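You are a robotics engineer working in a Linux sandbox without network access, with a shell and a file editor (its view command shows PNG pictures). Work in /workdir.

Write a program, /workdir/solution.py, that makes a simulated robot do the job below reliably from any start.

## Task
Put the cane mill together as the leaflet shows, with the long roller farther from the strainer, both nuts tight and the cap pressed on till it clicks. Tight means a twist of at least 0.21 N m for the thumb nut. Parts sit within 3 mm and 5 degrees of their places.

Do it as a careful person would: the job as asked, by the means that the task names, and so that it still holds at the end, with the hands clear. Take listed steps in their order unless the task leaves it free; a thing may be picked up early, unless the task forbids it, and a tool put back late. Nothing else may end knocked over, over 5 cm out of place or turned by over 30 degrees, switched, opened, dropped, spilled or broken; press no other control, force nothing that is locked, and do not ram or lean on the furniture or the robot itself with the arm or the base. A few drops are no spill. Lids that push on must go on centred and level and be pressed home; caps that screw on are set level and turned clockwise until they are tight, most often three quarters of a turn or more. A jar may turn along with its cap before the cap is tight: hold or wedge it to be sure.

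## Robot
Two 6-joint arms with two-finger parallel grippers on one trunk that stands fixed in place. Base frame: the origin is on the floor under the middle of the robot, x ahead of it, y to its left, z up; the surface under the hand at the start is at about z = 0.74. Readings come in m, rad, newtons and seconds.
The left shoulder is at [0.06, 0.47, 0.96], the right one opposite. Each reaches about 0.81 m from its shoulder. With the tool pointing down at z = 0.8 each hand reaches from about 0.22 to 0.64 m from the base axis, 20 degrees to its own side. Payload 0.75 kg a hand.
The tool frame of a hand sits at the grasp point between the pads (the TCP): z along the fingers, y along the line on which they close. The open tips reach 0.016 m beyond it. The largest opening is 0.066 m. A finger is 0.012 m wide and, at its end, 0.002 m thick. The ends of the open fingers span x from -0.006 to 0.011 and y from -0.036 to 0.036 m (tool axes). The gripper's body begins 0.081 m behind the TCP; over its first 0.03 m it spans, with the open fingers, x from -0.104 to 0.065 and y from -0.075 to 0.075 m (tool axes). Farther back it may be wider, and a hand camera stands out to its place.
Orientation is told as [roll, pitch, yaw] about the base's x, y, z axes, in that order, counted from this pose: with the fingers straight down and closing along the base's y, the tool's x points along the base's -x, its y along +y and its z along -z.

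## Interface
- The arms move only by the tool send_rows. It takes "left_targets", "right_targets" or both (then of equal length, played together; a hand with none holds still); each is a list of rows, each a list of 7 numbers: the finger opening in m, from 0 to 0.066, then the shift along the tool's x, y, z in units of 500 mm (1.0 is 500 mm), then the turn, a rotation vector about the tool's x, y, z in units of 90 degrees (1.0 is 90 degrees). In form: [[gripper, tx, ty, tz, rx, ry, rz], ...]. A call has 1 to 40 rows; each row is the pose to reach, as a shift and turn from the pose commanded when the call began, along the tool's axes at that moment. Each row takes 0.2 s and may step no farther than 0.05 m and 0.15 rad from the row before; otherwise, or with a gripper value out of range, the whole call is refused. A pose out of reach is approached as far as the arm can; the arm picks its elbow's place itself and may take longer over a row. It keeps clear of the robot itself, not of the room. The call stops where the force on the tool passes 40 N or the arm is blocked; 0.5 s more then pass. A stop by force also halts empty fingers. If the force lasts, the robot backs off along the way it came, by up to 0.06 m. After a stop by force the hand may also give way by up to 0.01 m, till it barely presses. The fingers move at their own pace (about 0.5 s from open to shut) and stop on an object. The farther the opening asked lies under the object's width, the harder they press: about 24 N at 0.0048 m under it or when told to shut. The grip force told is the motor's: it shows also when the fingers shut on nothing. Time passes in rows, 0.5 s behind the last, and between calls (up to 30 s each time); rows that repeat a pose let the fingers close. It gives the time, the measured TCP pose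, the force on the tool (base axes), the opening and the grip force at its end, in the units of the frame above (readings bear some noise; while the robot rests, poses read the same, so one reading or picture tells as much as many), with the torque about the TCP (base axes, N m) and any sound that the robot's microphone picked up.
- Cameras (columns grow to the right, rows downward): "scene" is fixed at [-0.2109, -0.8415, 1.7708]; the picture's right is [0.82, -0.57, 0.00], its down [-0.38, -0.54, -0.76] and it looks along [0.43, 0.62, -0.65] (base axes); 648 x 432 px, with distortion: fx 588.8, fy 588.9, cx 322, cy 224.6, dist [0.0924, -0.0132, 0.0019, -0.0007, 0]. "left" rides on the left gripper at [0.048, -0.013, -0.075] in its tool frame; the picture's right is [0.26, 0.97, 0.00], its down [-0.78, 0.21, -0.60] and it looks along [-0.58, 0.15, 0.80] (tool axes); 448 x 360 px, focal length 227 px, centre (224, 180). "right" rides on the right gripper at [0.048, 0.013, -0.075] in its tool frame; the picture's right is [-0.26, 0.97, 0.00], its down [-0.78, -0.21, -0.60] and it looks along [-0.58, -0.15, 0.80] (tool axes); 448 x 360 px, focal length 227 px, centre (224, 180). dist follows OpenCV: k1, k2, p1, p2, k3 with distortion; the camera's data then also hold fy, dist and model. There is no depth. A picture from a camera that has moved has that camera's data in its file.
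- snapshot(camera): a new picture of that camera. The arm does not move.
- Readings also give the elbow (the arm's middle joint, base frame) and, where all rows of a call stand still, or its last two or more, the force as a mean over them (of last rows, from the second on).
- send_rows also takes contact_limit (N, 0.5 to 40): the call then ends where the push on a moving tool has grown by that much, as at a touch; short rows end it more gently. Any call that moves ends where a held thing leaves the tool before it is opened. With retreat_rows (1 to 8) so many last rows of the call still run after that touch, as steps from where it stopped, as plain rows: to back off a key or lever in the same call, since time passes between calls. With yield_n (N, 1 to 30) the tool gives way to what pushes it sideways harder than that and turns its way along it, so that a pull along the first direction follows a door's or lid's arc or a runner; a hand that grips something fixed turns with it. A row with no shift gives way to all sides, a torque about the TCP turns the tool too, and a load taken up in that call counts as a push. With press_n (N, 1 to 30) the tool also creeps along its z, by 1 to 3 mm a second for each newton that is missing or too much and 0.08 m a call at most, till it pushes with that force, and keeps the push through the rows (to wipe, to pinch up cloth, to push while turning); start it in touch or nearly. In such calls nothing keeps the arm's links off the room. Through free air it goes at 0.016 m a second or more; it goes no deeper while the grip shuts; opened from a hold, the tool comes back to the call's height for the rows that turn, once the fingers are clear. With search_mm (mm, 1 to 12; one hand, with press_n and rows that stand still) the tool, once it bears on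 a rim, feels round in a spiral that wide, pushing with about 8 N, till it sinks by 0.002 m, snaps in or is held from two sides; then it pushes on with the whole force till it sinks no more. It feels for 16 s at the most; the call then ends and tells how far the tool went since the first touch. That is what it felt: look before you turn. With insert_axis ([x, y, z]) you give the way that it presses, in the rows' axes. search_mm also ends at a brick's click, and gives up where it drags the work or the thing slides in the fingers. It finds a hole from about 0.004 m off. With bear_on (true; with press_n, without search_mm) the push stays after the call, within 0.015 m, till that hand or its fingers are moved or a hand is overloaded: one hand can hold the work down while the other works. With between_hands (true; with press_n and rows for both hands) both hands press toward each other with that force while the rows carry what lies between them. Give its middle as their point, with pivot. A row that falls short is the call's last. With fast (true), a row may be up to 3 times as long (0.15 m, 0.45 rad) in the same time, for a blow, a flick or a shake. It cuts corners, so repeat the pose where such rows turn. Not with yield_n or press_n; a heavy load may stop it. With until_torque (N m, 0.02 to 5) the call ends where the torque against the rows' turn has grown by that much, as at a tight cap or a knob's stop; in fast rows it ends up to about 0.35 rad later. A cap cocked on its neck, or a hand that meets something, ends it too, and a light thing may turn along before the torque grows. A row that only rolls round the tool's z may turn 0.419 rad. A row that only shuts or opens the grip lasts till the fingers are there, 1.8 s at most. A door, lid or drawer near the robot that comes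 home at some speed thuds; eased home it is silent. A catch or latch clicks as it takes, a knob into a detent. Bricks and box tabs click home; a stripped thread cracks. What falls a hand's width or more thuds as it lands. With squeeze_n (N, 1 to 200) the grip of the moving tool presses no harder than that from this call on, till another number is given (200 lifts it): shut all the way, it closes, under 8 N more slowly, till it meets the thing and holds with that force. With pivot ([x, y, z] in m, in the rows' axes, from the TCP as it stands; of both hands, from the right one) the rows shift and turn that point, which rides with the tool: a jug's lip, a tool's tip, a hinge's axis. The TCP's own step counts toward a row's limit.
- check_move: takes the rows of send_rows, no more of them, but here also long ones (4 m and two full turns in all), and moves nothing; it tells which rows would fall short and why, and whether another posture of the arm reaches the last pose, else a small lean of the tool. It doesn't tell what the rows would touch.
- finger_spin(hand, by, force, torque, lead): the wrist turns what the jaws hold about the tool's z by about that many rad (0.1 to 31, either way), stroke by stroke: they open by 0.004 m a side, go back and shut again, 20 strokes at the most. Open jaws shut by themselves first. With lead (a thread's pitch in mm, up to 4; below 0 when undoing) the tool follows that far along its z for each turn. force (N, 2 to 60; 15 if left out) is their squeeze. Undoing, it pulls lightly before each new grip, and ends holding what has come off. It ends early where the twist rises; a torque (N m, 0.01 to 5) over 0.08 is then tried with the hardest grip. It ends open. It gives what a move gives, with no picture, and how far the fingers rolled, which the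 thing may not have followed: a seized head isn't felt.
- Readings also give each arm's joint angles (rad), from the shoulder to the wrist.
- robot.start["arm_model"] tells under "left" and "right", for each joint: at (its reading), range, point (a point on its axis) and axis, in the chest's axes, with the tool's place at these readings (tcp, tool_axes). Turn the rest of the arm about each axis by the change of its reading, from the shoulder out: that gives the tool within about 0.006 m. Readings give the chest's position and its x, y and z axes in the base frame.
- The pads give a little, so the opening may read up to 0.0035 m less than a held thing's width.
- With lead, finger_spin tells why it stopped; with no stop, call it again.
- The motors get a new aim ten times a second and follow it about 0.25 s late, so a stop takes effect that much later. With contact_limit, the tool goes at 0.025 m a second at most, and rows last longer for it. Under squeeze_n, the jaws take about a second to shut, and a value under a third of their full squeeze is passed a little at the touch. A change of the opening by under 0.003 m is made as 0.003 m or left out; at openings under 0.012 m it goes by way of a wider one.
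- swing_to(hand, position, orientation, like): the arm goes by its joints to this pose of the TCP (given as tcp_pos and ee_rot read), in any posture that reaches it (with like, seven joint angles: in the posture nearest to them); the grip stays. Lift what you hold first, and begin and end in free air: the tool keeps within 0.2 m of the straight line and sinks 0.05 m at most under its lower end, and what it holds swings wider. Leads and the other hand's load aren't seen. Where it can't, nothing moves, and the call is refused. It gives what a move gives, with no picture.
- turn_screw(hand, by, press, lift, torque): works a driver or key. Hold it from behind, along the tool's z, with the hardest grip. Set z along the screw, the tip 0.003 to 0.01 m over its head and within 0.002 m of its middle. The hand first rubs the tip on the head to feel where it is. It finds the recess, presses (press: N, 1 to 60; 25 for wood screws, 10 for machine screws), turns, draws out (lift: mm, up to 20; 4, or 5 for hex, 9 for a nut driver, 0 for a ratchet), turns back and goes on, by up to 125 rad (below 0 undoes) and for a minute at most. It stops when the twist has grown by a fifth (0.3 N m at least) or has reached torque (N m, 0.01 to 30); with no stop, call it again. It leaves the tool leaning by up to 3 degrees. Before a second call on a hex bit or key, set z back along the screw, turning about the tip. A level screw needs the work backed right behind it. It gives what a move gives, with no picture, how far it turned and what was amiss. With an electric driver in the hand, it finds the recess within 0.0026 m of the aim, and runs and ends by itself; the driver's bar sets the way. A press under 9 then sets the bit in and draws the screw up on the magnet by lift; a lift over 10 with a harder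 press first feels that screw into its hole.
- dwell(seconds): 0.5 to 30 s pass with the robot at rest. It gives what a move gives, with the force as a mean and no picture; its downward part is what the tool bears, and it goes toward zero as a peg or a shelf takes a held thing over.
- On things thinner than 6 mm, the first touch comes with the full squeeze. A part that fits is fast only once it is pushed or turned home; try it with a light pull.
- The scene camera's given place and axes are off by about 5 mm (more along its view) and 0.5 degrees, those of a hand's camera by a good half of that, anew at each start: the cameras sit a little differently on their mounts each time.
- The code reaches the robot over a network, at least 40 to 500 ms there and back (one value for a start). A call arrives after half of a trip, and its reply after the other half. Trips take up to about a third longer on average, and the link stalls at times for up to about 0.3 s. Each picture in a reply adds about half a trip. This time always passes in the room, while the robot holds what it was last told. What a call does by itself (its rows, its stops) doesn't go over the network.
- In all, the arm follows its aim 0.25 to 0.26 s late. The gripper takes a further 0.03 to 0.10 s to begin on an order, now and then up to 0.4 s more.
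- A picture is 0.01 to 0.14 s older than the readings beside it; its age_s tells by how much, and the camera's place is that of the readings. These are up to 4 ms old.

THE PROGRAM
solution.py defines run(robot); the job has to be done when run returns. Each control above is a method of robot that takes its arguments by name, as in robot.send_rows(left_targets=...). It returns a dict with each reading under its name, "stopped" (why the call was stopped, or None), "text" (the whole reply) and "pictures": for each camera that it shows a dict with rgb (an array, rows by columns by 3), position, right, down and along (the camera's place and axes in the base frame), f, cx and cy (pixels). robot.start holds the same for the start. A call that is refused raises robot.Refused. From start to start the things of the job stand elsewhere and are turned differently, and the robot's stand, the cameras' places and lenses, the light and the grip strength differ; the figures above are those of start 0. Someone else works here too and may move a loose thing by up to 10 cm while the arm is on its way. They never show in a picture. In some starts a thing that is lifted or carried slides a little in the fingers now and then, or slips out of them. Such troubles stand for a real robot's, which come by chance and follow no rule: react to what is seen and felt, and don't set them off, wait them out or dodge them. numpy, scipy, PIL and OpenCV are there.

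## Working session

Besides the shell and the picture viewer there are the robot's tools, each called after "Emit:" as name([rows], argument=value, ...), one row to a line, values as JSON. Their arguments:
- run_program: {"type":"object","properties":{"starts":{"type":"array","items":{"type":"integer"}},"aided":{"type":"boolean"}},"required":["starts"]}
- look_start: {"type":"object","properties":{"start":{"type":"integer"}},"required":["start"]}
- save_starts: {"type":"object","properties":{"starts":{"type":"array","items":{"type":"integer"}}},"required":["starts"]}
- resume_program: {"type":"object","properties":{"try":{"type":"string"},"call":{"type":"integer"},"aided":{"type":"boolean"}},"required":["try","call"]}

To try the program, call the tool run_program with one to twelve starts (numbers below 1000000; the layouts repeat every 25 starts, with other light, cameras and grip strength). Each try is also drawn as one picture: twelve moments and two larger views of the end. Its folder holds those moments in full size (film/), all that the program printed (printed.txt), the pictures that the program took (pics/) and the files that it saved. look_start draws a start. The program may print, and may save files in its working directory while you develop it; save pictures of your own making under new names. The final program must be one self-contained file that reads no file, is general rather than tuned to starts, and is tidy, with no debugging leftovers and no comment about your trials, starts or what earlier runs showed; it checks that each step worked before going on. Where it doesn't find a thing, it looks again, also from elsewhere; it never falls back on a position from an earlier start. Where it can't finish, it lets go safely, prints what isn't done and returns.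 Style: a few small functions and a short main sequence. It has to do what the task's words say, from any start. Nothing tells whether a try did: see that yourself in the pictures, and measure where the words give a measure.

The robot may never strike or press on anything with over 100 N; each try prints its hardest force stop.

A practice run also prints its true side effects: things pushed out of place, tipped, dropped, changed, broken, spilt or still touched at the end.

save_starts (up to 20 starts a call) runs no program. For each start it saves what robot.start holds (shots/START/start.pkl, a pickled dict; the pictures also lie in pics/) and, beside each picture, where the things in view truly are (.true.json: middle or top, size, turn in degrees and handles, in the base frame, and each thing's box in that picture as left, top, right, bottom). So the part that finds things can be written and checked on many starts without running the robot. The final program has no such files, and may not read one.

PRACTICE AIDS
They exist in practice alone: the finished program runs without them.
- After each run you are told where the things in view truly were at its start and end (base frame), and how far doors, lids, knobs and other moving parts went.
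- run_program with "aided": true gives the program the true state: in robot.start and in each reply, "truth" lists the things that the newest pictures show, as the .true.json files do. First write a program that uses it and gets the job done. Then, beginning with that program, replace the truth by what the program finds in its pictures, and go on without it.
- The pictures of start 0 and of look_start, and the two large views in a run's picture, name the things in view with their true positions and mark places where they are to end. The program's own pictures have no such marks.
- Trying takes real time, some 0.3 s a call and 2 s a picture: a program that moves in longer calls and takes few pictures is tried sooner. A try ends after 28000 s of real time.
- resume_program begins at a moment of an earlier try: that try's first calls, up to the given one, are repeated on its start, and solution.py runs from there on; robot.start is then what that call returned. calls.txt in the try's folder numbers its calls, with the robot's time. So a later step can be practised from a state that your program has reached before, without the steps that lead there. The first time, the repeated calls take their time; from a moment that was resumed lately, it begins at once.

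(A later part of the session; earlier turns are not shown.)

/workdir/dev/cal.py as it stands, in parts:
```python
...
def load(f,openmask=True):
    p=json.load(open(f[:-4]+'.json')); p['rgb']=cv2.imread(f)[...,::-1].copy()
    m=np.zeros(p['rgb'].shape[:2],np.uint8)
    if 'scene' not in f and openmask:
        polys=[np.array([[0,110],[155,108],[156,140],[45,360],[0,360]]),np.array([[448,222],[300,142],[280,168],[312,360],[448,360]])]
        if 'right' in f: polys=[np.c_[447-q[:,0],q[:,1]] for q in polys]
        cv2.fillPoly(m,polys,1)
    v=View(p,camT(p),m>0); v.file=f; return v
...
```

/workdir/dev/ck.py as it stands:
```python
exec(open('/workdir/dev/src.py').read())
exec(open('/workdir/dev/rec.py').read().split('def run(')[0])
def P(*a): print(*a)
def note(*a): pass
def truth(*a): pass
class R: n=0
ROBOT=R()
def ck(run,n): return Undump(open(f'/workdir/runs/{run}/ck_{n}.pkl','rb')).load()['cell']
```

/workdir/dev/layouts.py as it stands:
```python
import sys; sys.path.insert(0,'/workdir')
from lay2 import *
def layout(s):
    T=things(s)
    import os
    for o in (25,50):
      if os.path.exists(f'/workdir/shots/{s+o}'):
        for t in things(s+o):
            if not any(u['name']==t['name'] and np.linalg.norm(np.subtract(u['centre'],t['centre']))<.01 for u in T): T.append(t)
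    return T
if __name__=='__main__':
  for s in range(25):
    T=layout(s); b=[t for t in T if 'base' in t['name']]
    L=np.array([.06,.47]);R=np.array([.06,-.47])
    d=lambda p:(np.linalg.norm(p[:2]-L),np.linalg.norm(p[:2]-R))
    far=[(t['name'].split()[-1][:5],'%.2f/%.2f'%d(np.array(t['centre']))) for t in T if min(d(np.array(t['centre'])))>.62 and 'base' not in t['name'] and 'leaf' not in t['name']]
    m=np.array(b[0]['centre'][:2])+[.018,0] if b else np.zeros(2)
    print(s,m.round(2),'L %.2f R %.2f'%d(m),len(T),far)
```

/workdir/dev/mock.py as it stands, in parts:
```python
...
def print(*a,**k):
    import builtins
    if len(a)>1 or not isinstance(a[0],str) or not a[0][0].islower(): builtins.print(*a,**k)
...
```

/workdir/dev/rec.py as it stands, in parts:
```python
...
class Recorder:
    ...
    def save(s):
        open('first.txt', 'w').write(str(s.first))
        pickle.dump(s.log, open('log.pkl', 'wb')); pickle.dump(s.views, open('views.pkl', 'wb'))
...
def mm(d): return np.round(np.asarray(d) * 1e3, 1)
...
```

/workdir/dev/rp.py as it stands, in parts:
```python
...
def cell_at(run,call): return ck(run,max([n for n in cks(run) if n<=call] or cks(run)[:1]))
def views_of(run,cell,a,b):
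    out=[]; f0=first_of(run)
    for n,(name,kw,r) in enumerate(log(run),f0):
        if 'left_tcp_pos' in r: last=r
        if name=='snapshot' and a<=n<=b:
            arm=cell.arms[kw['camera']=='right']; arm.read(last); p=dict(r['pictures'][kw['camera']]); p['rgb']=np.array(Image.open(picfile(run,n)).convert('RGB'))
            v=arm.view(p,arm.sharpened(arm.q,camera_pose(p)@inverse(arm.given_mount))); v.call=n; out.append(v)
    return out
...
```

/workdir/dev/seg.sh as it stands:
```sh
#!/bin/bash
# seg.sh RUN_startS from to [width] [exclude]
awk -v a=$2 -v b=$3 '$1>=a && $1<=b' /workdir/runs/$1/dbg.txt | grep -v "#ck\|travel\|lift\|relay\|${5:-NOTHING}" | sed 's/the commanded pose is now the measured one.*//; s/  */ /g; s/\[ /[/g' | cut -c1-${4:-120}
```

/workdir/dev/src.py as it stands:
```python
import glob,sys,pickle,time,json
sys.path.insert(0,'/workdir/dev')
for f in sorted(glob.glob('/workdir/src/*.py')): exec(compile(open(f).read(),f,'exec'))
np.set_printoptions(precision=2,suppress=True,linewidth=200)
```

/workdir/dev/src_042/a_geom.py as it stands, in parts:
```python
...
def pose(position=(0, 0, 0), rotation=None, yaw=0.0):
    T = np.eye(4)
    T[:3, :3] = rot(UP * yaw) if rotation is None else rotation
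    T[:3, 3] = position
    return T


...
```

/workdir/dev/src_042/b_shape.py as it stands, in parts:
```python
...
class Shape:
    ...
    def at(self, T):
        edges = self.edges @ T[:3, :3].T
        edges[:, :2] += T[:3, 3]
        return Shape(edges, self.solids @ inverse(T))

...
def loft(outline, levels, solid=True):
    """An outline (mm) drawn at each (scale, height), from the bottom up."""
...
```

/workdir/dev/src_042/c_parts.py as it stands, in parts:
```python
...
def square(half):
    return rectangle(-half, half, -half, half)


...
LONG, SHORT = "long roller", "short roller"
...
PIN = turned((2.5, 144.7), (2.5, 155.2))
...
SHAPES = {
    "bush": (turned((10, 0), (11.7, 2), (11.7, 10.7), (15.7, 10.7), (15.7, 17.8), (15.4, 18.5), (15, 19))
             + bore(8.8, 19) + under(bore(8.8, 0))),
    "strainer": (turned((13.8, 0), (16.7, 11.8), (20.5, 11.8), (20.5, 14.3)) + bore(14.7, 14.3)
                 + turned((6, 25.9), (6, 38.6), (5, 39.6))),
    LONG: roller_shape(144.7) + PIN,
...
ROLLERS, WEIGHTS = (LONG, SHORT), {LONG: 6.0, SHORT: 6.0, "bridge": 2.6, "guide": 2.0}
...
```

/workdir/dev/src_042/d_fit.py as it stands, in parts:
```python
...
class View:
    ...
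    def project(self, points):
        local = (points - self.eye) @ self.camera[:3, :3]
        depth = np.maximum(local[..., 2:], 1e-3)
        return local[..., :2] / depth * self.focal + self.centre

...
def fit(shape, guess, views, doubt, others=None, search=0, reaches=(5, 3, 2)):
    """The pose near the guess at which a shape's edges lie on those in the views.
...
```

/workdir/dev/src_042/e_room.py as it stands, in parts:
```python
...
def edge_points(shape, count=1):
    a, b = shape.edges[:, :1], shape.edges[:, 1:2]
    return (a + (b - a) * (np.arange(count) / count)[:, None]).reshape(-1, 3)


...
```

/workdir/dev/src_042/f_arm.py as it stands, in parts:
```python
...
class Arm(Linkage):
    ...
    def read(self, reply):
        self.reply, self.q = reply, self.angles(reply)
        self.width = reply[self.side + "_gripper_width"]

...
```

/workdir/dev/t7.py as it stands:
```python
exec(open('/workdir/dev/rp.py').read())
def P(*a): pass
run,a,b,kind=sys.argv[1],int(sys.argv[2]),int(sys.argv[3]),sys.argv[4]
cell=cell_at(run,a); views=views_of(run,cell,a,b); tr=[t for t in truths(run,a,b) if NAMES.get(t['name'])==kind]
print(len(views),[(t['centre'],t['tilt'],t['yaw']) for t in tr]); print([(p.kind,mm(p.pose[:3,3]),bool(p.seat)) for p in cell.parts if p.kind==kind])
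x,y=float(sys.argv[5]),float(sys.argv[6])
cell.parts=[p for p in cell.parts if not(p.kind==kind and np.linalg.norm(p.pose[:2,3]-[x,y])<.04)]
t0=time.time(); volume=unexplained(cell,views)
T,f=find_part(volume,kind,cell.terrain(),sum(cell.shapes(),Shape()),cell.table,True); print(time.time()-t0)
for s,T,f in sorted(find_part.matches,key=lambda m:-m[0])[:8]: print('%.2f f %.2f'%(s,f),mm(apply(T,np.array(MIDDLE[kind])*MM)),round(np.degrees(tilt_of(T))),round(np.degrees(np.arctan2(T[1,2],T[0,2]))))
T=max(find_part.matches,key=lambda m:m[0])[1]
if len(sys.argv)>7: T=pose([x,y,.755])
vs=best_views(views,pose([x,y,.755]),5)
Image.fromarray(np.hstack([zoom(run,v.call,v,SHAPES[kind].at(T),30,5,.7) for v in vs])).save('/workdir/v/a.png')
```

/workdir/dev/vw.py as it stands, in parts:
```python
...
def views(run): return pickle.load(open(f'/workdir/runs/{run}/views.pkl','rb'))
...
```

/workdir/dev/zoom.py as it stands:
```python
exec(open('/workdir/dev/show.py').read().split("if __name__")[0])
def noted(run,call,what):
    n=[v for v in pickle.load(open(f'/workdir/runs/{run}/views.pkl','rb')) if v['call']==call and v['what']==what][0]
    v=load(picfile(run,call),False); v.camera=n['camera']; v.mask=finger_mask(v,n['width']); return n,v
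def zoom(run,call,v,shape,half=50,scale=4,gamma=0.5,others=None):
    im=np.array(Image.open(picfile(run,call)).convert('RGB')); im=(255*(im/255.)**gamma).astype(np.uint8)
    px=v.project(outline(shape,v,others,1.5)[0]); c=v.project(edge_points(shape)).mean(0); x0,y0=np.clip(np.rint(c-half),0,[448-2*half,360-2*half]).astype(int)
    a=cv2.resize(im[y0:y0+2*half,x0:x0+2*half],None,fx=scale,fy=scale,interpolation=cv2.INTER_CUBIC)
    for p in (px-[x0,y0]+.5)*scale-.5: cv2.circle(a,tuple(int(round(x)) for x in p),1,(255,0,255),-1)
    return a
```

View /workdir/v/a.png

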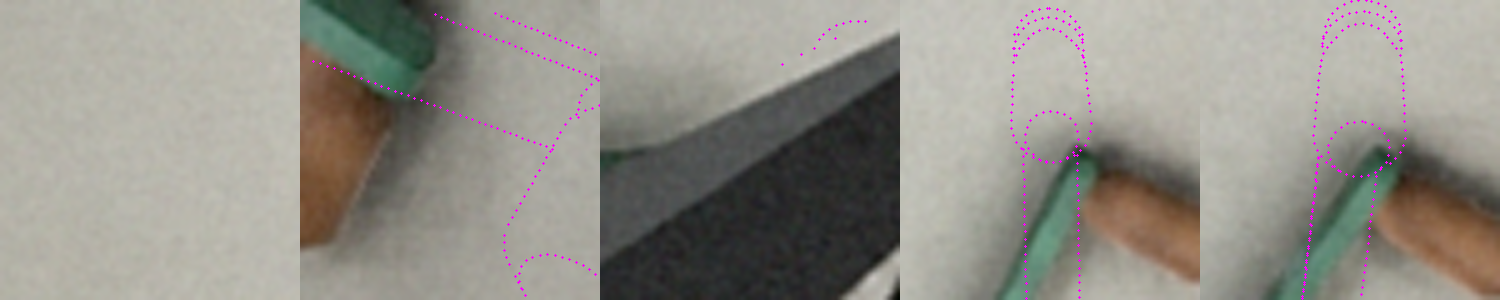

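```bash
cd /workdir; grep  "=====\|SETBACK\|HEARD\|closer\|found.*True" runs/042_start118/dbg.txt | cut -c1-140 | head -48; grep "SETBACK\|HEARD\|closer\|found.*True" runs/042_start103/dbg.txt | tail -32 | cut -c1-100 | head -16
```

```text
79  found short roller True f 0.52 [539.6 317.1 761.1] 89
94   closer f 0.30 [547.7 316.8 766.6] 92
94  found long roller True f 0.42 [589.4  99.9 757.7] 88
110   closer f 0.38 [577.5 120.7 766.9] 92
110  found crank True f 0.44 [ 314.6 -418.9  745.2] 8
126   closer f 0.56 [ 373.7 -514.8  743.5] 1
126  found short roller True f 0.26 [552.3 -25.1 790.7] 97
172  found short roller True f 0.62 [539.5 316.6 763.6] 90
172 ===== bush right seat score 1.59 w 31.5 from [333.6  44.  741. ] tilts [10, 10] t 500.3
206 ===== bush right seat score 1.59 w 31.5 from [ 331.  -247.3  742.1] tilts [10, 10] t 591.2
239 ===== strainer right seat score 0.79 w 12.0 from [611.  -22.7 740.2] tilts [44, 44] t 659.0
263 ===== short roller left seat score 1.31 w 47.5 from [539.5 316.6 763.6] tilts [37, 53] t 458.3
313 ===== long roller left RELAY score 0.62 w 47.5 from [577.5 120.7 766.9] tilts [30, 30] t 852.0
317 ===== long roller left RELAY score 0.63 w 47.5 from [573.2 110.3 765.2] tilts [34, 30] t 879.8
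351  found long roller True f 0.36 [425.6 114.4 764.1] 89
367   closer f 0.52 [509.9 165.1 762.9] 89
367 ===== long roller left seat score 0.80 w 15.6 from [509.9 165.1 762.9] tilts [36, 53] t 1026.2
377 SETBACK the long roller cannot be set in as it is held
400 ===== long roller left seat score 1.14 w 15.6 from [490.4  84.6 740. ] tilts [35, 35] t 1121.2
430 ===== guide right RELAY score 0.74 w 52.0 from [ 583.9 -178.   740.7] tilts [10, 10] t 725.5
448 ===== guide right RELAY score 0.76 w 4.0 from [ 580.5 -229.2  740. ] tilts [20, 20] t 1253.0
465 ===== guide right RELAY score 0.69 w 4.0 from [ 581.  -226.4  740. ] tilts [20, 20] t 1285.7
476 SETBACK stopped in row 17 (right hand): the held thing left the tool; the commanded pose is now the measured one
492  found guide True f 0.30 [ 644.9 -304.1  763.6] 1
492  found guide True f 0.30 [ 644.9 -304.1  763.6] 1
494  found guide True f 0.30 [ 644.9 -304.1  763.6] 1
494  found guide True f 0.30 [ 644.9 -304.1  763.6] 1
538  found guide True f 0.53 [ 637.3 -308.3  751.8] 36
554   closer f 0.40 [ 634.  -309.6  752.7] 38
554  found guide True f 0.31 [443.6 527.2 813.2] 160
570   closer f 0.28 [423.5 -95.8 782.4] 1
570 SETBACK the guide is nowhere to be seen
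586  found guide True f 0.39 [385.  390.6 779.3] 90
602   closer f 0.20 [ 426.5 -104.5  794.9] 2
602  found guide True f 0.21 [243.6 528.8 818.9] 158
604  found guide True f 0.39 [385.  390.6 779.3] 90
619   closer f 0.20 [ 426.9 -100.4  791.6] 2
619  found guide True f 0.21 [243.6 528.8 818.9] 158
664  found guide True f 0.35 [284.7 506.8 801.5] 146
680   closer f 0.32 [411.7 -96.4 782. ] 1
680  found guide True f 0.52 [ 636.6 -308.1  752.2] 37
696   closer f 0.40 [ 633.3 -310.1  753.6] 39
696 SETBACK the guide is nowhere to be seen
712  found guide True f 0.34 [ 631.5 -304.   758.2] 61
728   closer f 0.44 [ 634.6 -309.3  751.6] 38
728  found guide True f 0.39 [ 657.7 -432.3  780.5] 15
740   closer f 0.36 [ 654.5 -440.1  776.5] 29
742  found guide True f 0.34 [ 631.5 -304.   758.2] 61
885  found nut True f 0.43 [ 344.  -163.4  755.9] 62
901   closer f 0.30 [ 516.2 -141.7  904.4] 17
901  found nut True f 0.23 [ 528.  -138.   918.7] 120
947  found nut True f 0.45 [ 669.  -167.9  753.3] 95
963   closer f 0.45 [ 678.7 -169.9  764. ] 135
963  found nut True f 0.35 [475.3 -41.4 882.9] 113
974   closer f 0.23 [ 522.8 -138.3  876.9] 0
974 SETBACK the nut is nowhere to be seen
990  found nut True f 0.41 [ 333.8 -193.3  767.9] 53
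1006   closer f 0.24 [ 526.2 -128.8  911. ] 68
1006  found nut True f 0.31 [270.8 -47.2 750.6] 65
1022   closer f 0.21 [ 518.7 -135.9  884.9] 2
1038  found nut True f 0.44 [ 352.7 -168.9  758.6] 56
1054   closer f 0.24 [ 535.4 -142.9  916.9] 98
1054  found nut True f 0.34 [260.8   4.3 758.7] 127
1070   closer f 0.25 [ 517.2 -135.   885.5] 0
```

```bash
cd /workdir; python dev/t7.py 042_start118 538 554 guide 0.655 -0.305; cp v/a.png v/b.png; python dev/t7.py 042_start103 947 963 nut 0.684 -0.171;  python -c "
from PIL import Image; import numpy as np
a,b=[np.array(Image.open('v/%s.png'%n).convert('RGB')) for n in 'ba']; Image.fromarray(np.vstack([a,b])).save('v/a.png')"; dev/seg.sh 042_start118 430 476 130 | head -50
```

```text
6 [([0.664, -0.303, 0.781], 36, -73.0)]
[]
5.290113210678101
0.24 f 0.41 [830.1 -74.3 789.6] 18 -42
0.22 f 0.39 [838.3 -83.4 777.7] 169 149
0.22 f 0.33 [820.1 -77.8 781.2] 0 164
0.22 f 0.38 [ 548.2 -146.4  782.4] 162 173
0.22 f 0.36 [815.7 -80.8 778.9] 178 11
0.22 f 0.38 [824.8 -94.6 788.3] 16 -22
0.21 f 0.32 [825.5 -57.2 781.7] 0 -21
0.20 f 0.34 [820.5 -74.4 786.1] 10 75
6 [([0.684, -0.171, 0.748], 180, -130.0), ([0.52, 0.042, 0.895], 0, -114.0)]
[('nut', array([515.6,  47.6, 886.6]), True)]
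5.628052234649658
0.29 f 0.43 [ 680.9 -163.3  759.3] 178 51
0.25 f 0.38 [ 679.8 -161.9  758.1] 127 -53
0.25 f 0.37 [ 680.5 -164.8  757.8] 135 62
0.24 f 0.36 [ 680.2 -162.4  757.8] 52 -74
0.24 f 0.36 [ 676.6 -162.5  757.6] 51 65
0.24 f 0.35 [ 681.4 -164.5  758.3] 51 9
0.23 f 0.34 [ 681.5 -164.2  758.4] 116 -112
0.23 f 0.34 [ 679.5 -161.9  755.5] 94 -34
430 placed [-0.1 -0.3 1. -11.6 4.7 24.7] f 0.60 0.38
430 TRUTH [0.469, -0.127, 0.868] 160.0 0 [0.79, 0.945]
430 ===== guide right RELAY score 0.74 w 52.0 from [583.9 -178. 740.7] tilts [10, 10] t 725.5
434 see [1.7 -1.1 -0.3 -6.7 -5.8 4.5] f 0.60
436 see [1. -0.6 0.1 -2.7 -6.8 -25.4] f 0.61
437 grasp err [-0.6 -0.6 0.4 2.3 13.3 12.9]
437 TRUTH [0.586, -0.179, 0.78] 55.0 0 [0.74, 0.82]
440 goal merit 0.55
444 hand [0.7 -0.1 -0.2 2.7 8.4 -21.6] f 0.69 w 51.7
446 put down [578.3 -228.6 740. ] [2.1 -0.7 1.1 5.8 -4.6 -5.7]
448 ===== guide right RELAY score 0.76 w 4.0 from [580.5 -229.2 740. ] tilts [20, 20] t 1253.0
451 see [-0.2 0.6 -0.4 -2. -0.6 -8.6] f 0.67
453 see [-0. 0. 0.2 -0.5 -0.5 0.1] f 0.71
455 grasp err [-0.3 -0.4 1.2 4.6 -12.6 -1.6]
455 TRUTH [0.583, -0.233, 0.78] -135.0 0 [0.74, 0.82]
458 goal merit 1.49
463 put down [578.3 -228.6 740. ] [2.6 2.2 0.6 5.4 -2.6 0.7]
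465 ===== guide right RELAY score 0.69 w 4.0 from [581. -226.4 740. ] tilts [20, 20] t 1285.7
468 see [0.7 0.8 -0.1 0.1 -3.7 -11.1] f 0.65
470 see [0.2 -0.6 0. -2.1 1.5 0.4] f 0.70
472 grasp err [0.5 0.2 0.9 1.1 5.9 10.4]
472 TRUTH [0.584, -0.23, 0.78] -136.0 0 [0.74, 0.82]
475 hand [1. 0.1 0.5 -2. 4.1 -5.7] f 0.66 w 3.6
475 goal merit 1.45
476 STOPPED stopped in row 17 (right hand): the held thing left the tool; 
476 SETBACK stopped in row 17 (right hand): the held thing left the tool; 
```

View /workdir/v/a.png

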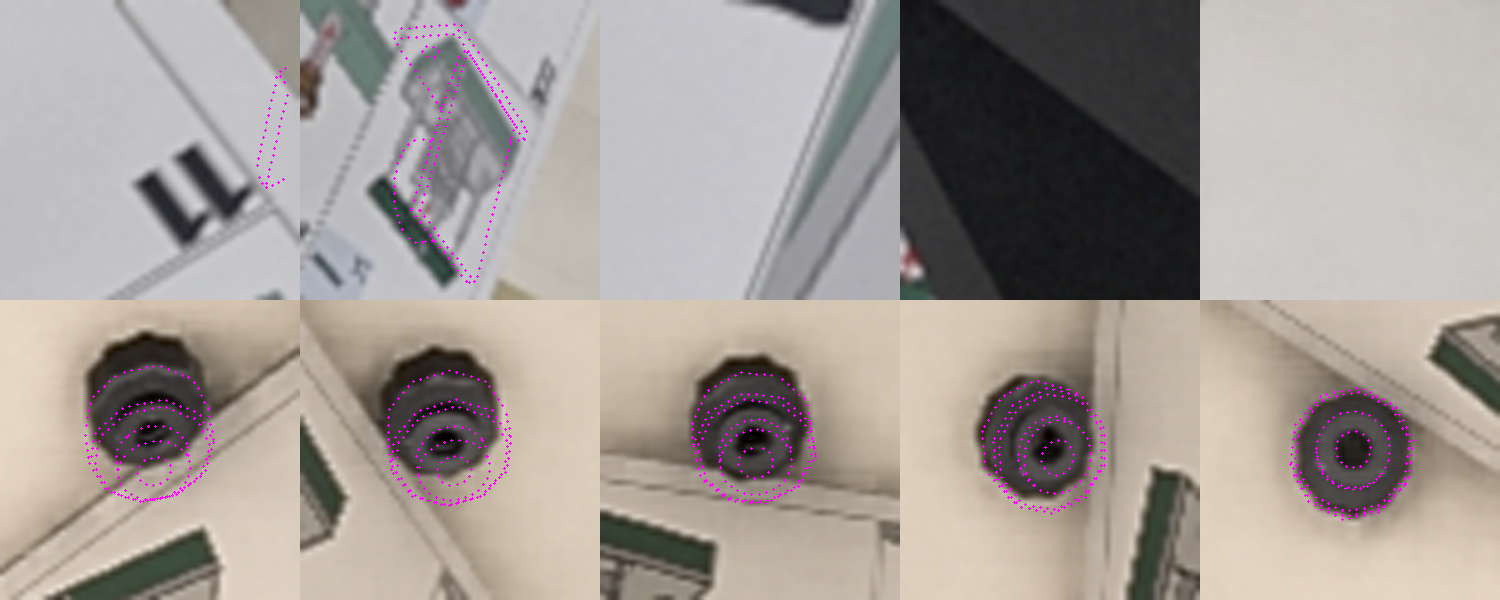

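```bash
cd /workdir; cat src/d_fit.py
```

```text
# ---------------------------------------------------------------- fitting shapes to pictures

SLOPE_UNIT = np.float32(2e-4)


class View:
    """A picture, the pose of its camera and what is known to block its sight."""

    def __init__(self, picture, camera, mask=None):
        self.rgb, self.camera = picture["rgb"], camera
        self.focal = np.array([picture["f"], picture.get("fy", picture["f"])])
        self.centre = np.array([picture["cx"], picture["cy"]]) - 0.5
        self.lens = np.array([[self.focal[0], 0, self.centre[0]], [0, self.focal[1], self.centre[1]], [0, 0, 1]])
        if "dist" in picture:
            self.rgb = cv2.undistort(self.rgb, self.lens, np.asarray(picture["dist"], float))
        self.mask = np.zeros(self.rgb.shape[:2], bool) if mask is None else mask
        smooth = cv2.GaussianBlur(self.rgb.astype(np.float32), (0, 0), 0.7)
        colour = smooth @ np.array([[0.33, 0.8, 0.4], [0.34, -0.8, 0.4], [0.33, 0, -0.8]], np.float32)
        gain = 1 / (25 + 0.5 * cv2.GaussianBlur(colour[..., 0], (0, 0), 6))[..., None] / SLOPE_UNIT
        self.slopes = [(cv2.Sobel(colour, -1, dx, 1 - dx, scale=1 / 8) * gain).astype(np.int16) for dx in (1, 0)]

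    @property
    def eye(self):
        return self.camera[:3, 3]

    def project(self, points):
        local = (points - self.eye) @ self.camera[:3, :3]
        depth = np.maximum(local[..., 2:], 1e-3)
        return local[..., :2] / depth * self.focal + self.centre

    def shows(self, pixels, border=2):
        size = np.array(self.mask.shape[::-1])
        index = np.clip(np.rint(pixels), 0, size - 1).astype(int)
        return np.all((pixels >= border) & (pixels < size - 1 - border), -1) & ~self.mask[index[..., 1], index[..., 0]]

    def contrast(self, pixels, normals):
        """The strength of an edge across the normals, at rows of pixels."""
        pixels = pixels.astype(np.float32)
        dx, dy = (cv2.remap(s, pixels[..., 0], pixels[..., 1], cv2.INTER_LINEAR) * SLOPE_UNIT for s in self.slopes)
        across = np.linalg.norm(dx * normals[:, None, :1] + dy * normals[:, None, 1:], axis=-1)
        along = np.linalg.norm(dy * normals[:, None, :1] - dx * normals[:, None, 1:], axis=-1)
        return np.maximum(across - 0.6 * along, 0)


def outline(shape, view, others=None, spacing=3.0):
    """Points on the edges that the camera can see, their normals in the picture and their edges' numbers."""
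    a, b, first, second = shape.edges.transpose(1, 0, 2)
    sight = view.eye - (a + b) / 2
    front = [np.sum(n * sight, 1) > 0 for n in (first, second)]
    sharp = np.sum(first * second, 1) < 0.75
    ahead = np.maximum((a - view.eye) @ view.camera[:3, 2], (b - view.eye) @ view.camera[:3, 2]) > 0.03
    drawn = np.flatnonzero(ahead & ((front[0] != front[1]) | (sharp & front[0])))
    lengths = np.minimum(np.linalg.norm(view.project(b[drawn]) - view.project(a[drawn]), axis=1), 600)
    ends = np.cumsum(lengths)
    marks = np.arange(spacing / 2, ends[-1] if len(ends) else 0, spacing)
    which = np.searchsorted(ends, marks)
    edge = drawn[which]
    points = b[edge] + (a[edge] - b[edge]) * ((ends[which] - marks) / lengths[which])[:, None]
    keep = view.shows(view.project(points)) & ((points - view.eye) @ view.camera[:3, 2] > 0.03)
    points, edge = points[keep], edge[keep]
    keep = ~hidden(shape.solids if others is None else np.r_[shape.solids, others.solids], view.eye, points)
    points, edge = points[keep], edge[keep]
    step = unit(view.project(points + 1e-4 * unit(b[edge] - a[edge])) - view.project(points))
    return points, step[:, ::-1] * [1, -1], edge


def edge_peaks(view, pixels, normals, reach):
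    """The places and strengths of the edges along each normal."""
    steps = np.arange(-reach - 1, reach + 1.1, 0.5)
    rows = pixels[:, None] + normals[:, None] * steps[:, None]
    strength = view.contrast(rows, normals)
    left, mid, right = strength[:, :-2], strength[:, 1:-1], strength[:, 2:]
    peak = (mid > left) & (mid >= right) & (mid > 0.012) & view.shows(rows[:, 1:-1], 1)
    places = steps[1:-1] + 0.25 * (left - right) / np.minimum(left - 2 * mid + right, -1e-9)
    return np.where(peak, places, 0), np.where(peak, mid / (mid + 0.04), 0)


def best_shift(view, pixels, normals, reach):
    """The shift in the picture that lays an outline best on its edges."""
    pick = slice(None, None, max(1, len(pixels) // 160))
    steps = np.arange(-reach, reach + 0.1, 1.5)
    shifts = np.stack(np.meshgrid(steps, steps), -1).reshape(-1, 2)
    strength = view.contrast(pixels[pick, None] + shifts, normals[pick])
    score = np.mean(strength / (strength + 0.05), 0)
    return shifts[np.argmax(score * (1 - 0.1 * np.sum(shifts ** 2, 1) / reach ** 2))]


def pixel_jacobian(view, points, origin):
    """How the points' pixels move with a shift and a turn about the origin."""
    local = (points - view.eye) @ view.camera[:3, :3]
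    axes = view.camera[:3, :3].T
    shift = (axes[:2] - (local[:, :2] / local[:, 2:])[..., None] * axes[2]) * (view.focal / local[:, 2:])[..., None]
    return np.concatenate([shift, np.cross((points - origin)[:, None], shift)], -1)


def fit(shape, guess, views, doubt, others=None, search=0, reaches=(5, 3, 2)):
    """The pose near the guess at which a shape's edges lie on those in the views.

    doubt holds the guess's standard errors (shift, turn), or their covariance. Also gives the
    share of the outline that was found and the number of outline points in sight.
    """
    doubt = np.asarray(doubt, float)
    prior = np.linalg.inv(doubt if doubt.ndim == 2 else np.diag(doubt ** 2))
    T, found, count = guess, 0.0, 0
    for reach in reaches:
        rows = []
        for view in views:
            points, normals, _ = outline(shape.at(T), view, others)
            if len(points) >= 8:
                pixels = view.project(points)
                shift = best_shift(view, pixels, normals, search) if search else np.zeros(2)
                places, weights = edge_peaks(view, pixels + shift, normals, reach)
                J = np.einsum("ni,nij->nj", normals, pixel_jacobian(view, points, T[:3, 3]))
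                rows.append((J, places + (normals @ shift)[:, None], weights, normals @ shift))
        if not rows:
            return T, 0.0, 0
        J, places, weights, expected = (np.concatenate(column) for column in zip(*rows))
        index, offset = np.arange(len(J)), difference(guess, T)
        for width in np.geomspace(0.7 * reach, max(0.2 * reach, 0.7), 6):
            likely = weights * np.exp(-0.5 * ((places - expected[:, None]) / width) ** 2)
            best = likely.argmax(1)
            weighted = J.T * likely[index, best] * 0.5
            step = np.linalg.solve(weighted @ J + prior, weighted @ places[index, best] + prior @ offset)
            expected = J @ step
        T, search = moved(T, step[:3], step[3:]), 0
        found, count = np.mean(np.max(weights * (np.abs(places - expected[:, None]) < 1.0), 1)), len(J)
    return T, found, count
```

```bash
cd /workdir; grep  "=====\|SETBACK\|HEARD\|closer\|found.*True\| relay\|goal merit\|STOPPED" runs/042_start111/dbg.txt | cut -c1-130 | awk 'NR<=50' | grep -v "goal merit 1\|goal merit 0.[5-9]"; echo; dev/seg.sh 042_start120 60 125 120 'found' | head -30
```

```text
79  found long roller True f 0.67 [554.7 109.9 753.5] 65
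79 ===== bush right seat score 1.59 w 31.5 from [ 358.  -328.6  740.7] tilts [10, 10] t 162.2
140 ===== bush right seat score 1.48 w 31.5 from [337.1 112.5 740. ] tilts [28, 28] t 390.9
174 ===== strainer right seat score 1.20 w 12.0 from [491.7 102.9 739. ] tilts [53, 53] t 449.7
197  relay 1148 first 0.99 onward 1.59 sequel 1.54 1.17 [ 563.1 -313.7]
197 ===== short roller right RELAY score 0.74 w 15.6 from [659.1 -40.  739.4] tilts [53, 53] t 490.4
214 ===== short roller right seat score 1.54 w 47.5 from [ 564.5 -314.6  740. ] tilts [10, 10] t 559.4
239  relay 1136 first 0.81 onward 1.12 sequel 0.99 1.09 [505.7 136.3]
239 ===== long roller left RELAY score 0.61 w 47.5 from [554.7 109.9 753.5] tilts [45, 15] t 240.6
273  found long roller True f 0.46 [506.8 137.1 763. ] 90
289   closer f 0.41 [506.4 136.4 762.5] 89
289 ===== long roller left seat score 0.98 w 15.6 from [506.4 136.4 762.5] tilts [36, 53] t 779.3
299  goal merit -1.00
299 SETBACK the long roller cannot be set in as it is held
303 SETBACK a pose is out of reach
325 ===== long roller right seat score 1.13 w 15.6 from [385.3   0.9 740. ] tilts [41, 41] t 647.7
355 ===== guide right seat score 0.85 w 52.0 from [ 336.2 -121.5  739.8] tilts [42, 41] t 940.0
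366 STOPPED the arm fell short ['right hand out of reach, approached as far as the arm can: row 12 (row 12: joint 5 at its end (1 
366 SETBACK the arm fell short
367 STOPPED the arm fell short ['right hand out of reach, approached as far as the arm can: row 3 (row 3: joint 5 at its end (1 is
367 SETBACK the arm fell short
392 ===== guide right seat score 1.25 w 52.0 from [381.2 -89.2 740. ] tilts [53, 53] t 1058.8
418  relay 342 first 1.17 onward 1.06 sequel 1.06 1.16 [338.1  46.3]
418 ===== bridge left RELAY score 0.79 w 48.0 from [488.  310.8 738.9] tilts [0, 0] t 882.0
435 ===== bridge right seat score 1.06 w 48.0 from [338.8  45.4 740. ] tilts [35, 35] t 1128.7
445 SETBACK the bridge is not where it was
461  found bridge True f 0.60 [283.3  13.1 752.4] 178
477   closer f 0.67 [285.4  14.4 751.4] 177
477 SETBACK no bridge is within reach
493 SETBACK no bridge is within reach
509 SETBACK no bridge is within reach
525 SETBACK no bridge is within reach
541 SETBACK no bridge is within reach

80 calib 28 rms [1.3 1.5] [523.5 55.8]
80 calib 28 rms [1.3 1.6] [523.7 55.7]
80 calib 28 rms [1.2 1.5] [523.7 55.5]
80 ===== guide left RELAY score 0.15 w 52.0 from [667.5 82.4 739.3] tilts [68, 68] t 217.3
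83 see [-9.2 -3.7 3.7 0.4 -3.3 0.8] f 0.88
83 ===== guide left RELAY score 0.26 w 52.0 from [658.3 78.6 743. ] tilts [63, 62] t 255.1
86 see [-0.1 -0. 0.6 0.4 -2.6 0.7] f 0.72
88 see [-0.4 -0.8 -2.9 1.5 0.5 3.1] f 0.48
89 grasp err [0.8 -0. 1.5 -1.1 -1.1 -7.5]
89 TRUTH [0.666, 0.076, 0.78] -90.0 0 [0.74, 0.82]
90 SETBACK the guide is not in the fingers
103 recheck mill [0.5 -0.1 0.2 0.6 -0.9 2.1] f 0.70 1519
103 ===== bush left seat score 1.58 w 31.5 from [355.7 -103.3 739.8] tilts [20, 20] t 306.3
107 see [-0.2 0.2 1.3 1.9 0. -7.7] f 0.79
109 see [-0.2 0.2 -0.5 2.4 1.6 -0.4] f 0.67
111 grasp err [-0. -0.6 1.1 0.2 0.5 -0.4]
111 TRUTH [0.351, -0.108, 0.75] 140.0 0 [0.74, 0.759]
114 goal merit 0.66
117 mill [-0.1 -0.4 -0.3] f 0.77 ERR [-6. 3.3 65.7 -7.3 2.7 -3.9]
120 mill [0.2 -0.1 0.3] f 0.73 ERR [-0.3 0.8 20.3 7.2 3.1 -16.1]
121 centre [[0.3, -0.1, 14.5]] [-1.4 -0.3 7.1]
121 TRUTH [0.521, 0.078, 0.811] -144.0 1 [0.801, 0.821]
122 sink 9.0 [[-0.3, 0.2, 8.4]] [0.6 3.7 15. ]
125 stand over left 0.68 tilt 28
```

```bash
cd /workdir; python - <<'E'
import json,glob
t=json.load(open(glob.glob('shots/11/pics/*scene*.true.json')[0]))
t=t if isinstance(t,list) else t.get('things',t)
for x in t: print({k:v for k,v in x.items() if k not in('box',)} if 'leaf' in x['name'] or 'hold' in x['name'] or 'rest' in x['name'] else x['name'],end='; ')
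E
echo; cat dev/world.py | cut -c1-200; cat dev/mock.py | cut -c1-220
```

```text
bronze bush; bronze bush; bronze bush; bronze bush; juice strainer; feed guide; long roller; mill gear; short roller; mill gear; mill bridge; mill crank; thumb nut; thumb nut; shaft cap; cane mill base; 
NAMES={'bronze bush':'bush','juice strainer':'strainer','feed guide':'guide','long roller':'long roller','short roller':'short roller','mill gear':'gear','mill bridge':'bridge','mill crank':'crank','t
MIDDLE={'bush':(0,0,9.5),'strainer':(0,0,20),'guide':(2,0,40),'long roller':(0,0,77.5),'short roller':(0,0,63.7),'gear':(0,0,11),'bridge':(0,0,5),'crank':(52.5,0,29),'nut':(0,0,8),'cap':(0,0,8.5)}
def from_truth(T):
    parts=[];mill=None;others=[]
    for t in T:
        c=np.array(t['centre']); a=np.radians(t['yaw']); k=NAMES.get(t['name'])
        if 'base' in t['name']: mill=pose([c[0]+.018,c[1],TABLE_Z])
        elif k is None:
            s=np.array(t['size'])*500; others.append(block(-s[0],s[0],-s[1],s[1],-s[2],s[2]).at(pose(c,yaw=a)))
        else:
            R=rot(UP*(a+(np.pi/2 if k in('guide','bridge') else 0)))
            P=pose(c-R@np.array(MIDDLE[k])*MM,R)
            if t.get('tilt',0)<3: P[2,3]=TABLE_Z if abs(P[2,3]-TABLE_Z)<.003 else P[2,3]
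            parts.append([k,P,t])
    return mill,parts,others
STEPS=[('bush',0,SEAT_Y,47),('bush',0,-SEAT_Y,47),('strainer',-46.2,-71.9,31.7),('long roller',0,SEAT_Y,50.3),('short roller',0,-SEAT_Y,50.3),('guide',-51,0,43.6),('bridge',0,0,136),
 ('bush',0,SEAT_Y,135.9),('bush',0,-SEAT_Y,135.9),('nut',0,POST_Y,146.6),('nut',0,-POST_Y,146.6),('gear',0,SEAT_Y,157),('gear',0,-SEAT_Y,157),('crank',0,SEAT_Y,178),('cap',0,SEAT_Y,195)]
exec(open('/workdir/dev/src.py').read()); exec(open('/workdir/dev/world.py').read())
import os, traceback, resource
from layouts import layout
np.set_printoptions(precision=1,suppress=True,linewidth=200)
LOG=[]
def P(*a): LOG.append(' '.join(map(str,a)))
def mm(d): return np.round(np.asarray(d) * 1e3, 1)
def note(*a): pass
def truth(*a): pass
def extra(r): return ''
class Mock:
    class Refused(Exception): pass
    def __init__(s,start):
        s.start=start; s.state={k:v for k,v in start.items() if k not in('pictures','arm_model')}; s.cmd={}; s.q={}; s.t=0; s.calls=0; s.pics=0; s.width=.03; s.low=(1,'')
    def bind(s,cell):
        s.cell=cell; s.arms={a.side:a for a in cell.arms}
        for a in cell.arms: s.q[a.side]=a.q.copy(); s.cmd[a.side]=a.forward(a.q)
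    def send_rows(s,**k):
        side='left' if 'left_targets' in k else 'right'; rows=np.array(k[side+'_targets']); a=s.arms[side]; assert 1<=len(rows)<=40,len(rows); assert np.isfinite(rows).all()
        prev=np.eye(4); q=s.q[side]; s.calls+=1; qs=[]
        for r in rows:
            D=pose(r[1:4]*.5,rot(r[4:]*np.pi/2)); g=difference(D,prev); prev=D
            if np.linalg.norm(g[:3])>.05 or np.linalg.norm(g[3:])>.15 or not 0<=r[0]<=.066: raise s.Refused('row %s'%g)
            c=a.backward(s.cmd[side]@D)
            if np.isnan(c).any(): P('!! unreachable row'); continue
            c=q+wrap(c-q)
            if np.any(c<a.limits[:,0]) or np.any(c>a.limits[:,1]): P('!! limit',c.round(2))
            if np.abs(c-q).max()>.35: P('!! jump',(c-q).round(2))
            new=np.clip(q,c+a.slack(q,np.ones(6)),c+a.slack(q,-np.ones(6)))
            if new[1]<q[1] and a.moment(q,a.burden)>10.5:
                if q[1]-new[1]>.03: P('!! overloaded %.1f by %.2f'%(a.moment(q,a.burden),q[1]-new[1]))
                new[1]=q[1]
            q=new; qs.append(q)
        if s.terrain is not None and qs:
            balls=gripper_balls(a.width) if s.load is None else np.r_[gripper_balls(a.width),load_balls(s.load)]
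            gap=a.clearance(s.terrain,np.array([a.true_pose(x) for x in qs]),balls); 
            if gap[2:].min(initial=1)<min(.004,gap[0]-.001): P('!! close',mm(gap.min()),gap.argmin(),len(gap))
        s.cmd[side]=s.cmd[side]@prev; s.q[side]=q; T=a.forward(q); s.t+=.2*len(rows)+.8
        j=np.zeros(7); j[JOINTS]=q*a.signs
        nut=[p for p in s.cell.parts if p.kind=='nut' and p.seat and p.height<.0003 and np.linalg.norm(p.pose[:3,3]-T[:3,3])<.04]
        s.state.update({side+'_tcp_pos':T[:3,3],side+'_ee_rot':Rotation.from_matrix(T[:3,:3]@FINGERS_DOWN).as_euler('xyz'),side+'_joint angles':j,
            side+'_gripper_width':rows[-1,0] if rows[-1,0]>0 else s.width,side+'_wrist_torque':[0,0,.5 if nut else .1],'stopped':None,'text':'','heard':'snap' if s.pressing else None,'time_s':round(s.t)})
        return dict(s.state)
    def snapshot(s,camera):
        a=s.arms[camera]; C=a.forward(s.q[camera])@a.given_mount; s.t+=1; s.pics+=1
        return {'pictures':{camera:{**s.start['pictures'][camera],'position':C[:3,3],'right':C[:3,0],'down':C[:3,1],'along':C[:3,2]}}}
    terrain=None; pressing=False
def fit(shape,guess,views,doubt,*a,**k): return guess,.8,300
def lookalikes(kind,T,tumbled=False): return [T]
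def find_mount(arm,p): arm.mount=arm.given_mount.copy()
_carry,_travel,_inspect,_press,_secure=carry,Cell.travel,inspect,press,secure
def carry(cell,plan): R.width=plan.grip.width; _carry(cell,plan)
_draw=draw_nearer
def draw_nearer(cell): R.width=.037; _draw(cell)
def secure(cell,part): R.width=.03; _secure(cell,part)
def travel(self,arm,T,terrain,load=None,**k):
    R.terrain,R.load=terrain,load
    try: _travel(self,arm,T,terrain,load,**k)
    finally: R.terrain=None
Cell.travel=travel
Cell.sight_turn=lambda self,view,part,seen,cover=None: seen@inverse(self.mill)@part.pose
def inspect(cell,arm,part):
    place,T=_inspect(cell,arm,part)
    if part.kind=='bush' and not hasattr(part,'seen'): part.seen=1; T=raised(T,.003)
    return place,raised(T,part.height) if part.kind=='nut' else T
def press(*a): R.pressing=True; _press(*a); R.pressing=False
def identify(cell,views,seat=None,around=None):
    cell.parts+=[p for p in ALL if p not in cell.parts]
def world(cell,s):
    if os.path.exists(f'/workdir/dev/worlds/world{s}.pkl'):
        cell.mill,parts,fx,cell.table,errs=pickle.load(open(f'/workdir/dev/worlds/world{s}.pkl','rb')); cell.fixtures=[Shape(*f) for f in fx]; cell.parts=[Part(*p[:2]) for p in parts]
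    else:
        T=layout(s)+([dict(name='cane mill base',centre=[.502,.05,.8],yaw=0)] if not any('base' in t['name'] for t in layout(s)) else []); cell.mill,parts,others=from_truth([t for t in T if t['name']!='leaflet']); cell.p
    cell.first_place=cell.mill[:3,3].copy()
    places = np.array([part.pose[:2, 3] for part in cell.parts] + [cell.mill[:2, 3]])
    cell.area = np.maximum(places.min(0), [0.25, -0.5]), np.minimum(places.max(0), [0.67, 0.5])
MOST_SETBACKS=1
def print(*a,**k):
    import builtins
    if len(a)>1 or not isinstance(a[0],str) or not a[0][0].islower(): builtins.print(*a,**k)
def start(s):
    global R,ALL
    R=Mock(pickle.load(open(f'/workdir/shots/{s}/start.pkl','rb'))); cell=Cell(R); R.bind(cell); LOG.clear()
    return cell
if __name__=='__main__':
  for s in map(int,[a for a in sys.argv[1:] if a[0]!='-']):
    cell=start(s); t0=time.process_time(); out=[]
    try:
        for arm in cell.arms: look_round(cell,arm)
        world(cell,s); ALL=list(cell.parts); m=cell.mill; cell.mill=None
        n=[len(look_closely(cell,arm,apply(m,.05*UP),MILL_VIEWS)) for arm in cell.arms[::-1]]; cell.mill=m
        out.append(f'survey {R.t:.0f}s views {n} missing {cell.missing()}')
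        for seat in SEATS:
            if not cell.loose(seat.kind): P('none'); continue
            if not fill(cell,seat):
                out.append('FAILED '+seat.kind); p=cell.loose(seat.kind)[0]; p.pose,p.seat=cell.goals(seat)[0],seat; cell.hold=None
                for a in cell.arms: a.burden=0
        withdraw(cell)
    except Exception: out.append(traceback.format_exc()[-900:])
    open(f'/tmp/mock{s}.txt','w').write('\n'.join(LOG))
    print('##',s,*out,'sim %.0f calls %d pics %d cpu %.0f MB %d'%(R.t,R.calls,R.pics,time.process_time()-t0,resource.getrusage(0).ru_maxrss//1024))
    last=''; told=set()
    for l in LOG:
        if l.startswith('====='): last=l[6:]; told=set()
        if l[:8] in told: continue
        told.add(l[:8])
        if l.startswith(('!!','SETBACK')) or (l.startswith('=====') and ('RELAY' in l or 'DRAG' in l or float(l.split('score ')[1][:4])<.4 or '-v' in sys.argv)): print('  ',l[:150] if l[0]=='=' else l[:60]+' @'+last[:20]
    sys.stdout.flush()
```

```bash
cd /workdir; cat > dev/t12.py <<'E'
exec(open('/workdir/dev/rp.py').read())
def P(*a): pass
end = loft(square(5.1), [(1, 128), (1, 144.7)]) + PIN
stem = loft(square(5.1), [(1, 108), (1, 126)])
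for run in sys.argv[1:]:
    V=pickle.load(open(f'/workdir/runs/{run}/views.pkl','rb')); out=[]
    for d in V:
        if d['kind'] in ROLLERS and d['what'] in('table','placed'):
            cell=cell_at(run,d['call']); vs=views_of(run,cell,d['call'],d['call'])
            if not vs: continue
            v=vs[0]; T=d['T']
            r=[max((fit(s,T@pose(yaw=y),[v],[.001]*3+[.005,.005,.2],SHAPES[SHORT].at(T) if s is end else None,search=2)[1:] for y in (0,.4,.8,1.2))) for s in (end,stem)]
            out.append('%s%s:%.2f/%d(%.2f)'%(d['kind'][0].upper(),d['what'][0],r[0][0],r[0][1],r[1][0]))
    print(run,*out)
E
ls runs/042_start118 | head -30 | tr '\n' ' '; grep -n "def noted" -A4 dev/*.py | head; python dev/t12.py 042_start118 042_start111 042_start121 042_start100 042_start112 042_start124
```

```text
calls.txt ck_172.pkl ck_194.pkl ck_206.pkl ck_227.pkl ck_239.pkl ck_262.pkl ck_263.pkl ck_312.pkl ck_313.pkl ck_317.pkl ck_367.pkl ck_400.pkl ck_427.pkl ck_430.pkl ck_448.pkl ck_465.pkl ck_494.pkl ck_619.pkl ck_768.pkl ck_865.pkl ck_975.pkl dbg.txt film film.png first.txt log.pkl pics printed.txt solution.py dev/zoom.py:2:def noted(run,call,what):
dev/zoom.py-3-    n=[v for v in pickle.load(open(f'/workdir/runs/{run}/views.pkl','rb')) if v['call']==call and v['what']==what][0]
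dev/zoom.py-4-    v=load(picfile(run,call),False); v.camera=n['camera']; v.mask=finger_mask(v,n['width']); return n,v
dev/zoom.py-5-def zoom(run,call,v,shape,half=50,scale=4,gamma=0.5,others=None):
dev/zoom.py-6-    im=np.array(Image.open(picfile(run,call)).convert('RGB')); im=(255*(im/255.)**gamma).astype(np.uint8)
042_start118 St:0.70/51(0.63) St:0.64/46(0.60) Sp:0.69/77(0.68) Lt:0.23/27(0.55) Lt:0.25/21(0.49) Lt:0.36/15(0.54) Lt:0.11/51(0.67) Lt:0.12/58(0.67) Lt:0.16/88(0.62) Lt:0.34/100(0.68) Lp:0.30/83(0.53)
042_start111 St:0.07/93(0.64) St:0.13/84(0.59) St:0.37/73(0.55) St:0.25/83(0.62) Sp:0.16/110(0.63) Lt:0.64/41(0.57) Lt:0.67/25(0.44) Lt:0.58/61(0.63) Lt:0.58/76(0.72) Lt:0.38/97(0.37) Lt:0.63/91(0.42) Lp:0.55/77(0.43)
042_start121 St:0.28/72(0.65) St:0.55/86(0.64) Sp:0.32/91(0.64) Lt:0.47/63(0.42) Lt:0.55/82(0.56) Lt:0.54/63(0.58) Lt:0.51/78(0.51) Lt:0.66/50(0.52) Lt:0.60/66(0.39) Lp:0.60/78(0.42)
042_start100 St:0.12/96(0.64) St:0.47/68(0.67) Sp:0.29/109(0.55) Lt:0.54/79(0.60) Lt:0.60/120(0.61) Lp:0.51/93(0.47)
042_start112 St:0.00/0(0.00) St:0.26/54(0.44) Sp:0.25/107(0.70) Lt:0.56/54(0.38) Lt:0.49/143(0.40) Lt:0.49/71(0.54) Lt:0.72/93(0.51) Lp:0.63/93(0.61)
042_start124 St:0.23/100(0.75) St:0.31/70(0.65) Sp:0.34/100(0.62) Lt:0.64/42(0.61) Lt:0.64/50(0.55) Lt:0.56/92(0.43) Lt:0.59/110(0.53) Lp:0.56/96(0.51)
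```

```bash
cd /workdir; cat > dev/t13.py <<'E'
exec(open('/workdir/dev/rp.py').read())
def P(*a): pass
ims=[]
for run,a,b in (('042_start103',947,963),('042_start118',538,554)):
    cell=cell_at(run,a); views=views_of(run,cell,a,b); L=cell.fixtures[0]
    e=edge_points(L); print(mm(e[np.argsort(e[:,2])[:12:3]]))
    row=[]
    for v in views[:3]:
        im=v.rgb.copy(); p=v.project(edge_points(L,60)); 
        for x,y in p[(p>0).all(1)&(p<[447,359]).all(1)]: cv2.circle(im,(int(x),int(y)),1,(255,0,255),-1)
        row.append(im[::-1,::-1])
    ims.append(np.hstack(row))
Image.fromarray(np.vstack(ims)).save('/workdir/v/a.png')
E
python dev/t13.py
```

```text
[[ 689.5 -459.6  740. ]
 [ 689.5 -459.6  740. ]
 [ 679.8 -459.3  747.1]
 [ 883.8 -465.5 1006.6]]
[[ 635.2 -540.4  740. ]
 [ 635.2 -540.4  740. ]
 [ 625.6 -538.9  747.1]
 [ 827.5 -569.4 1006.6]]
```

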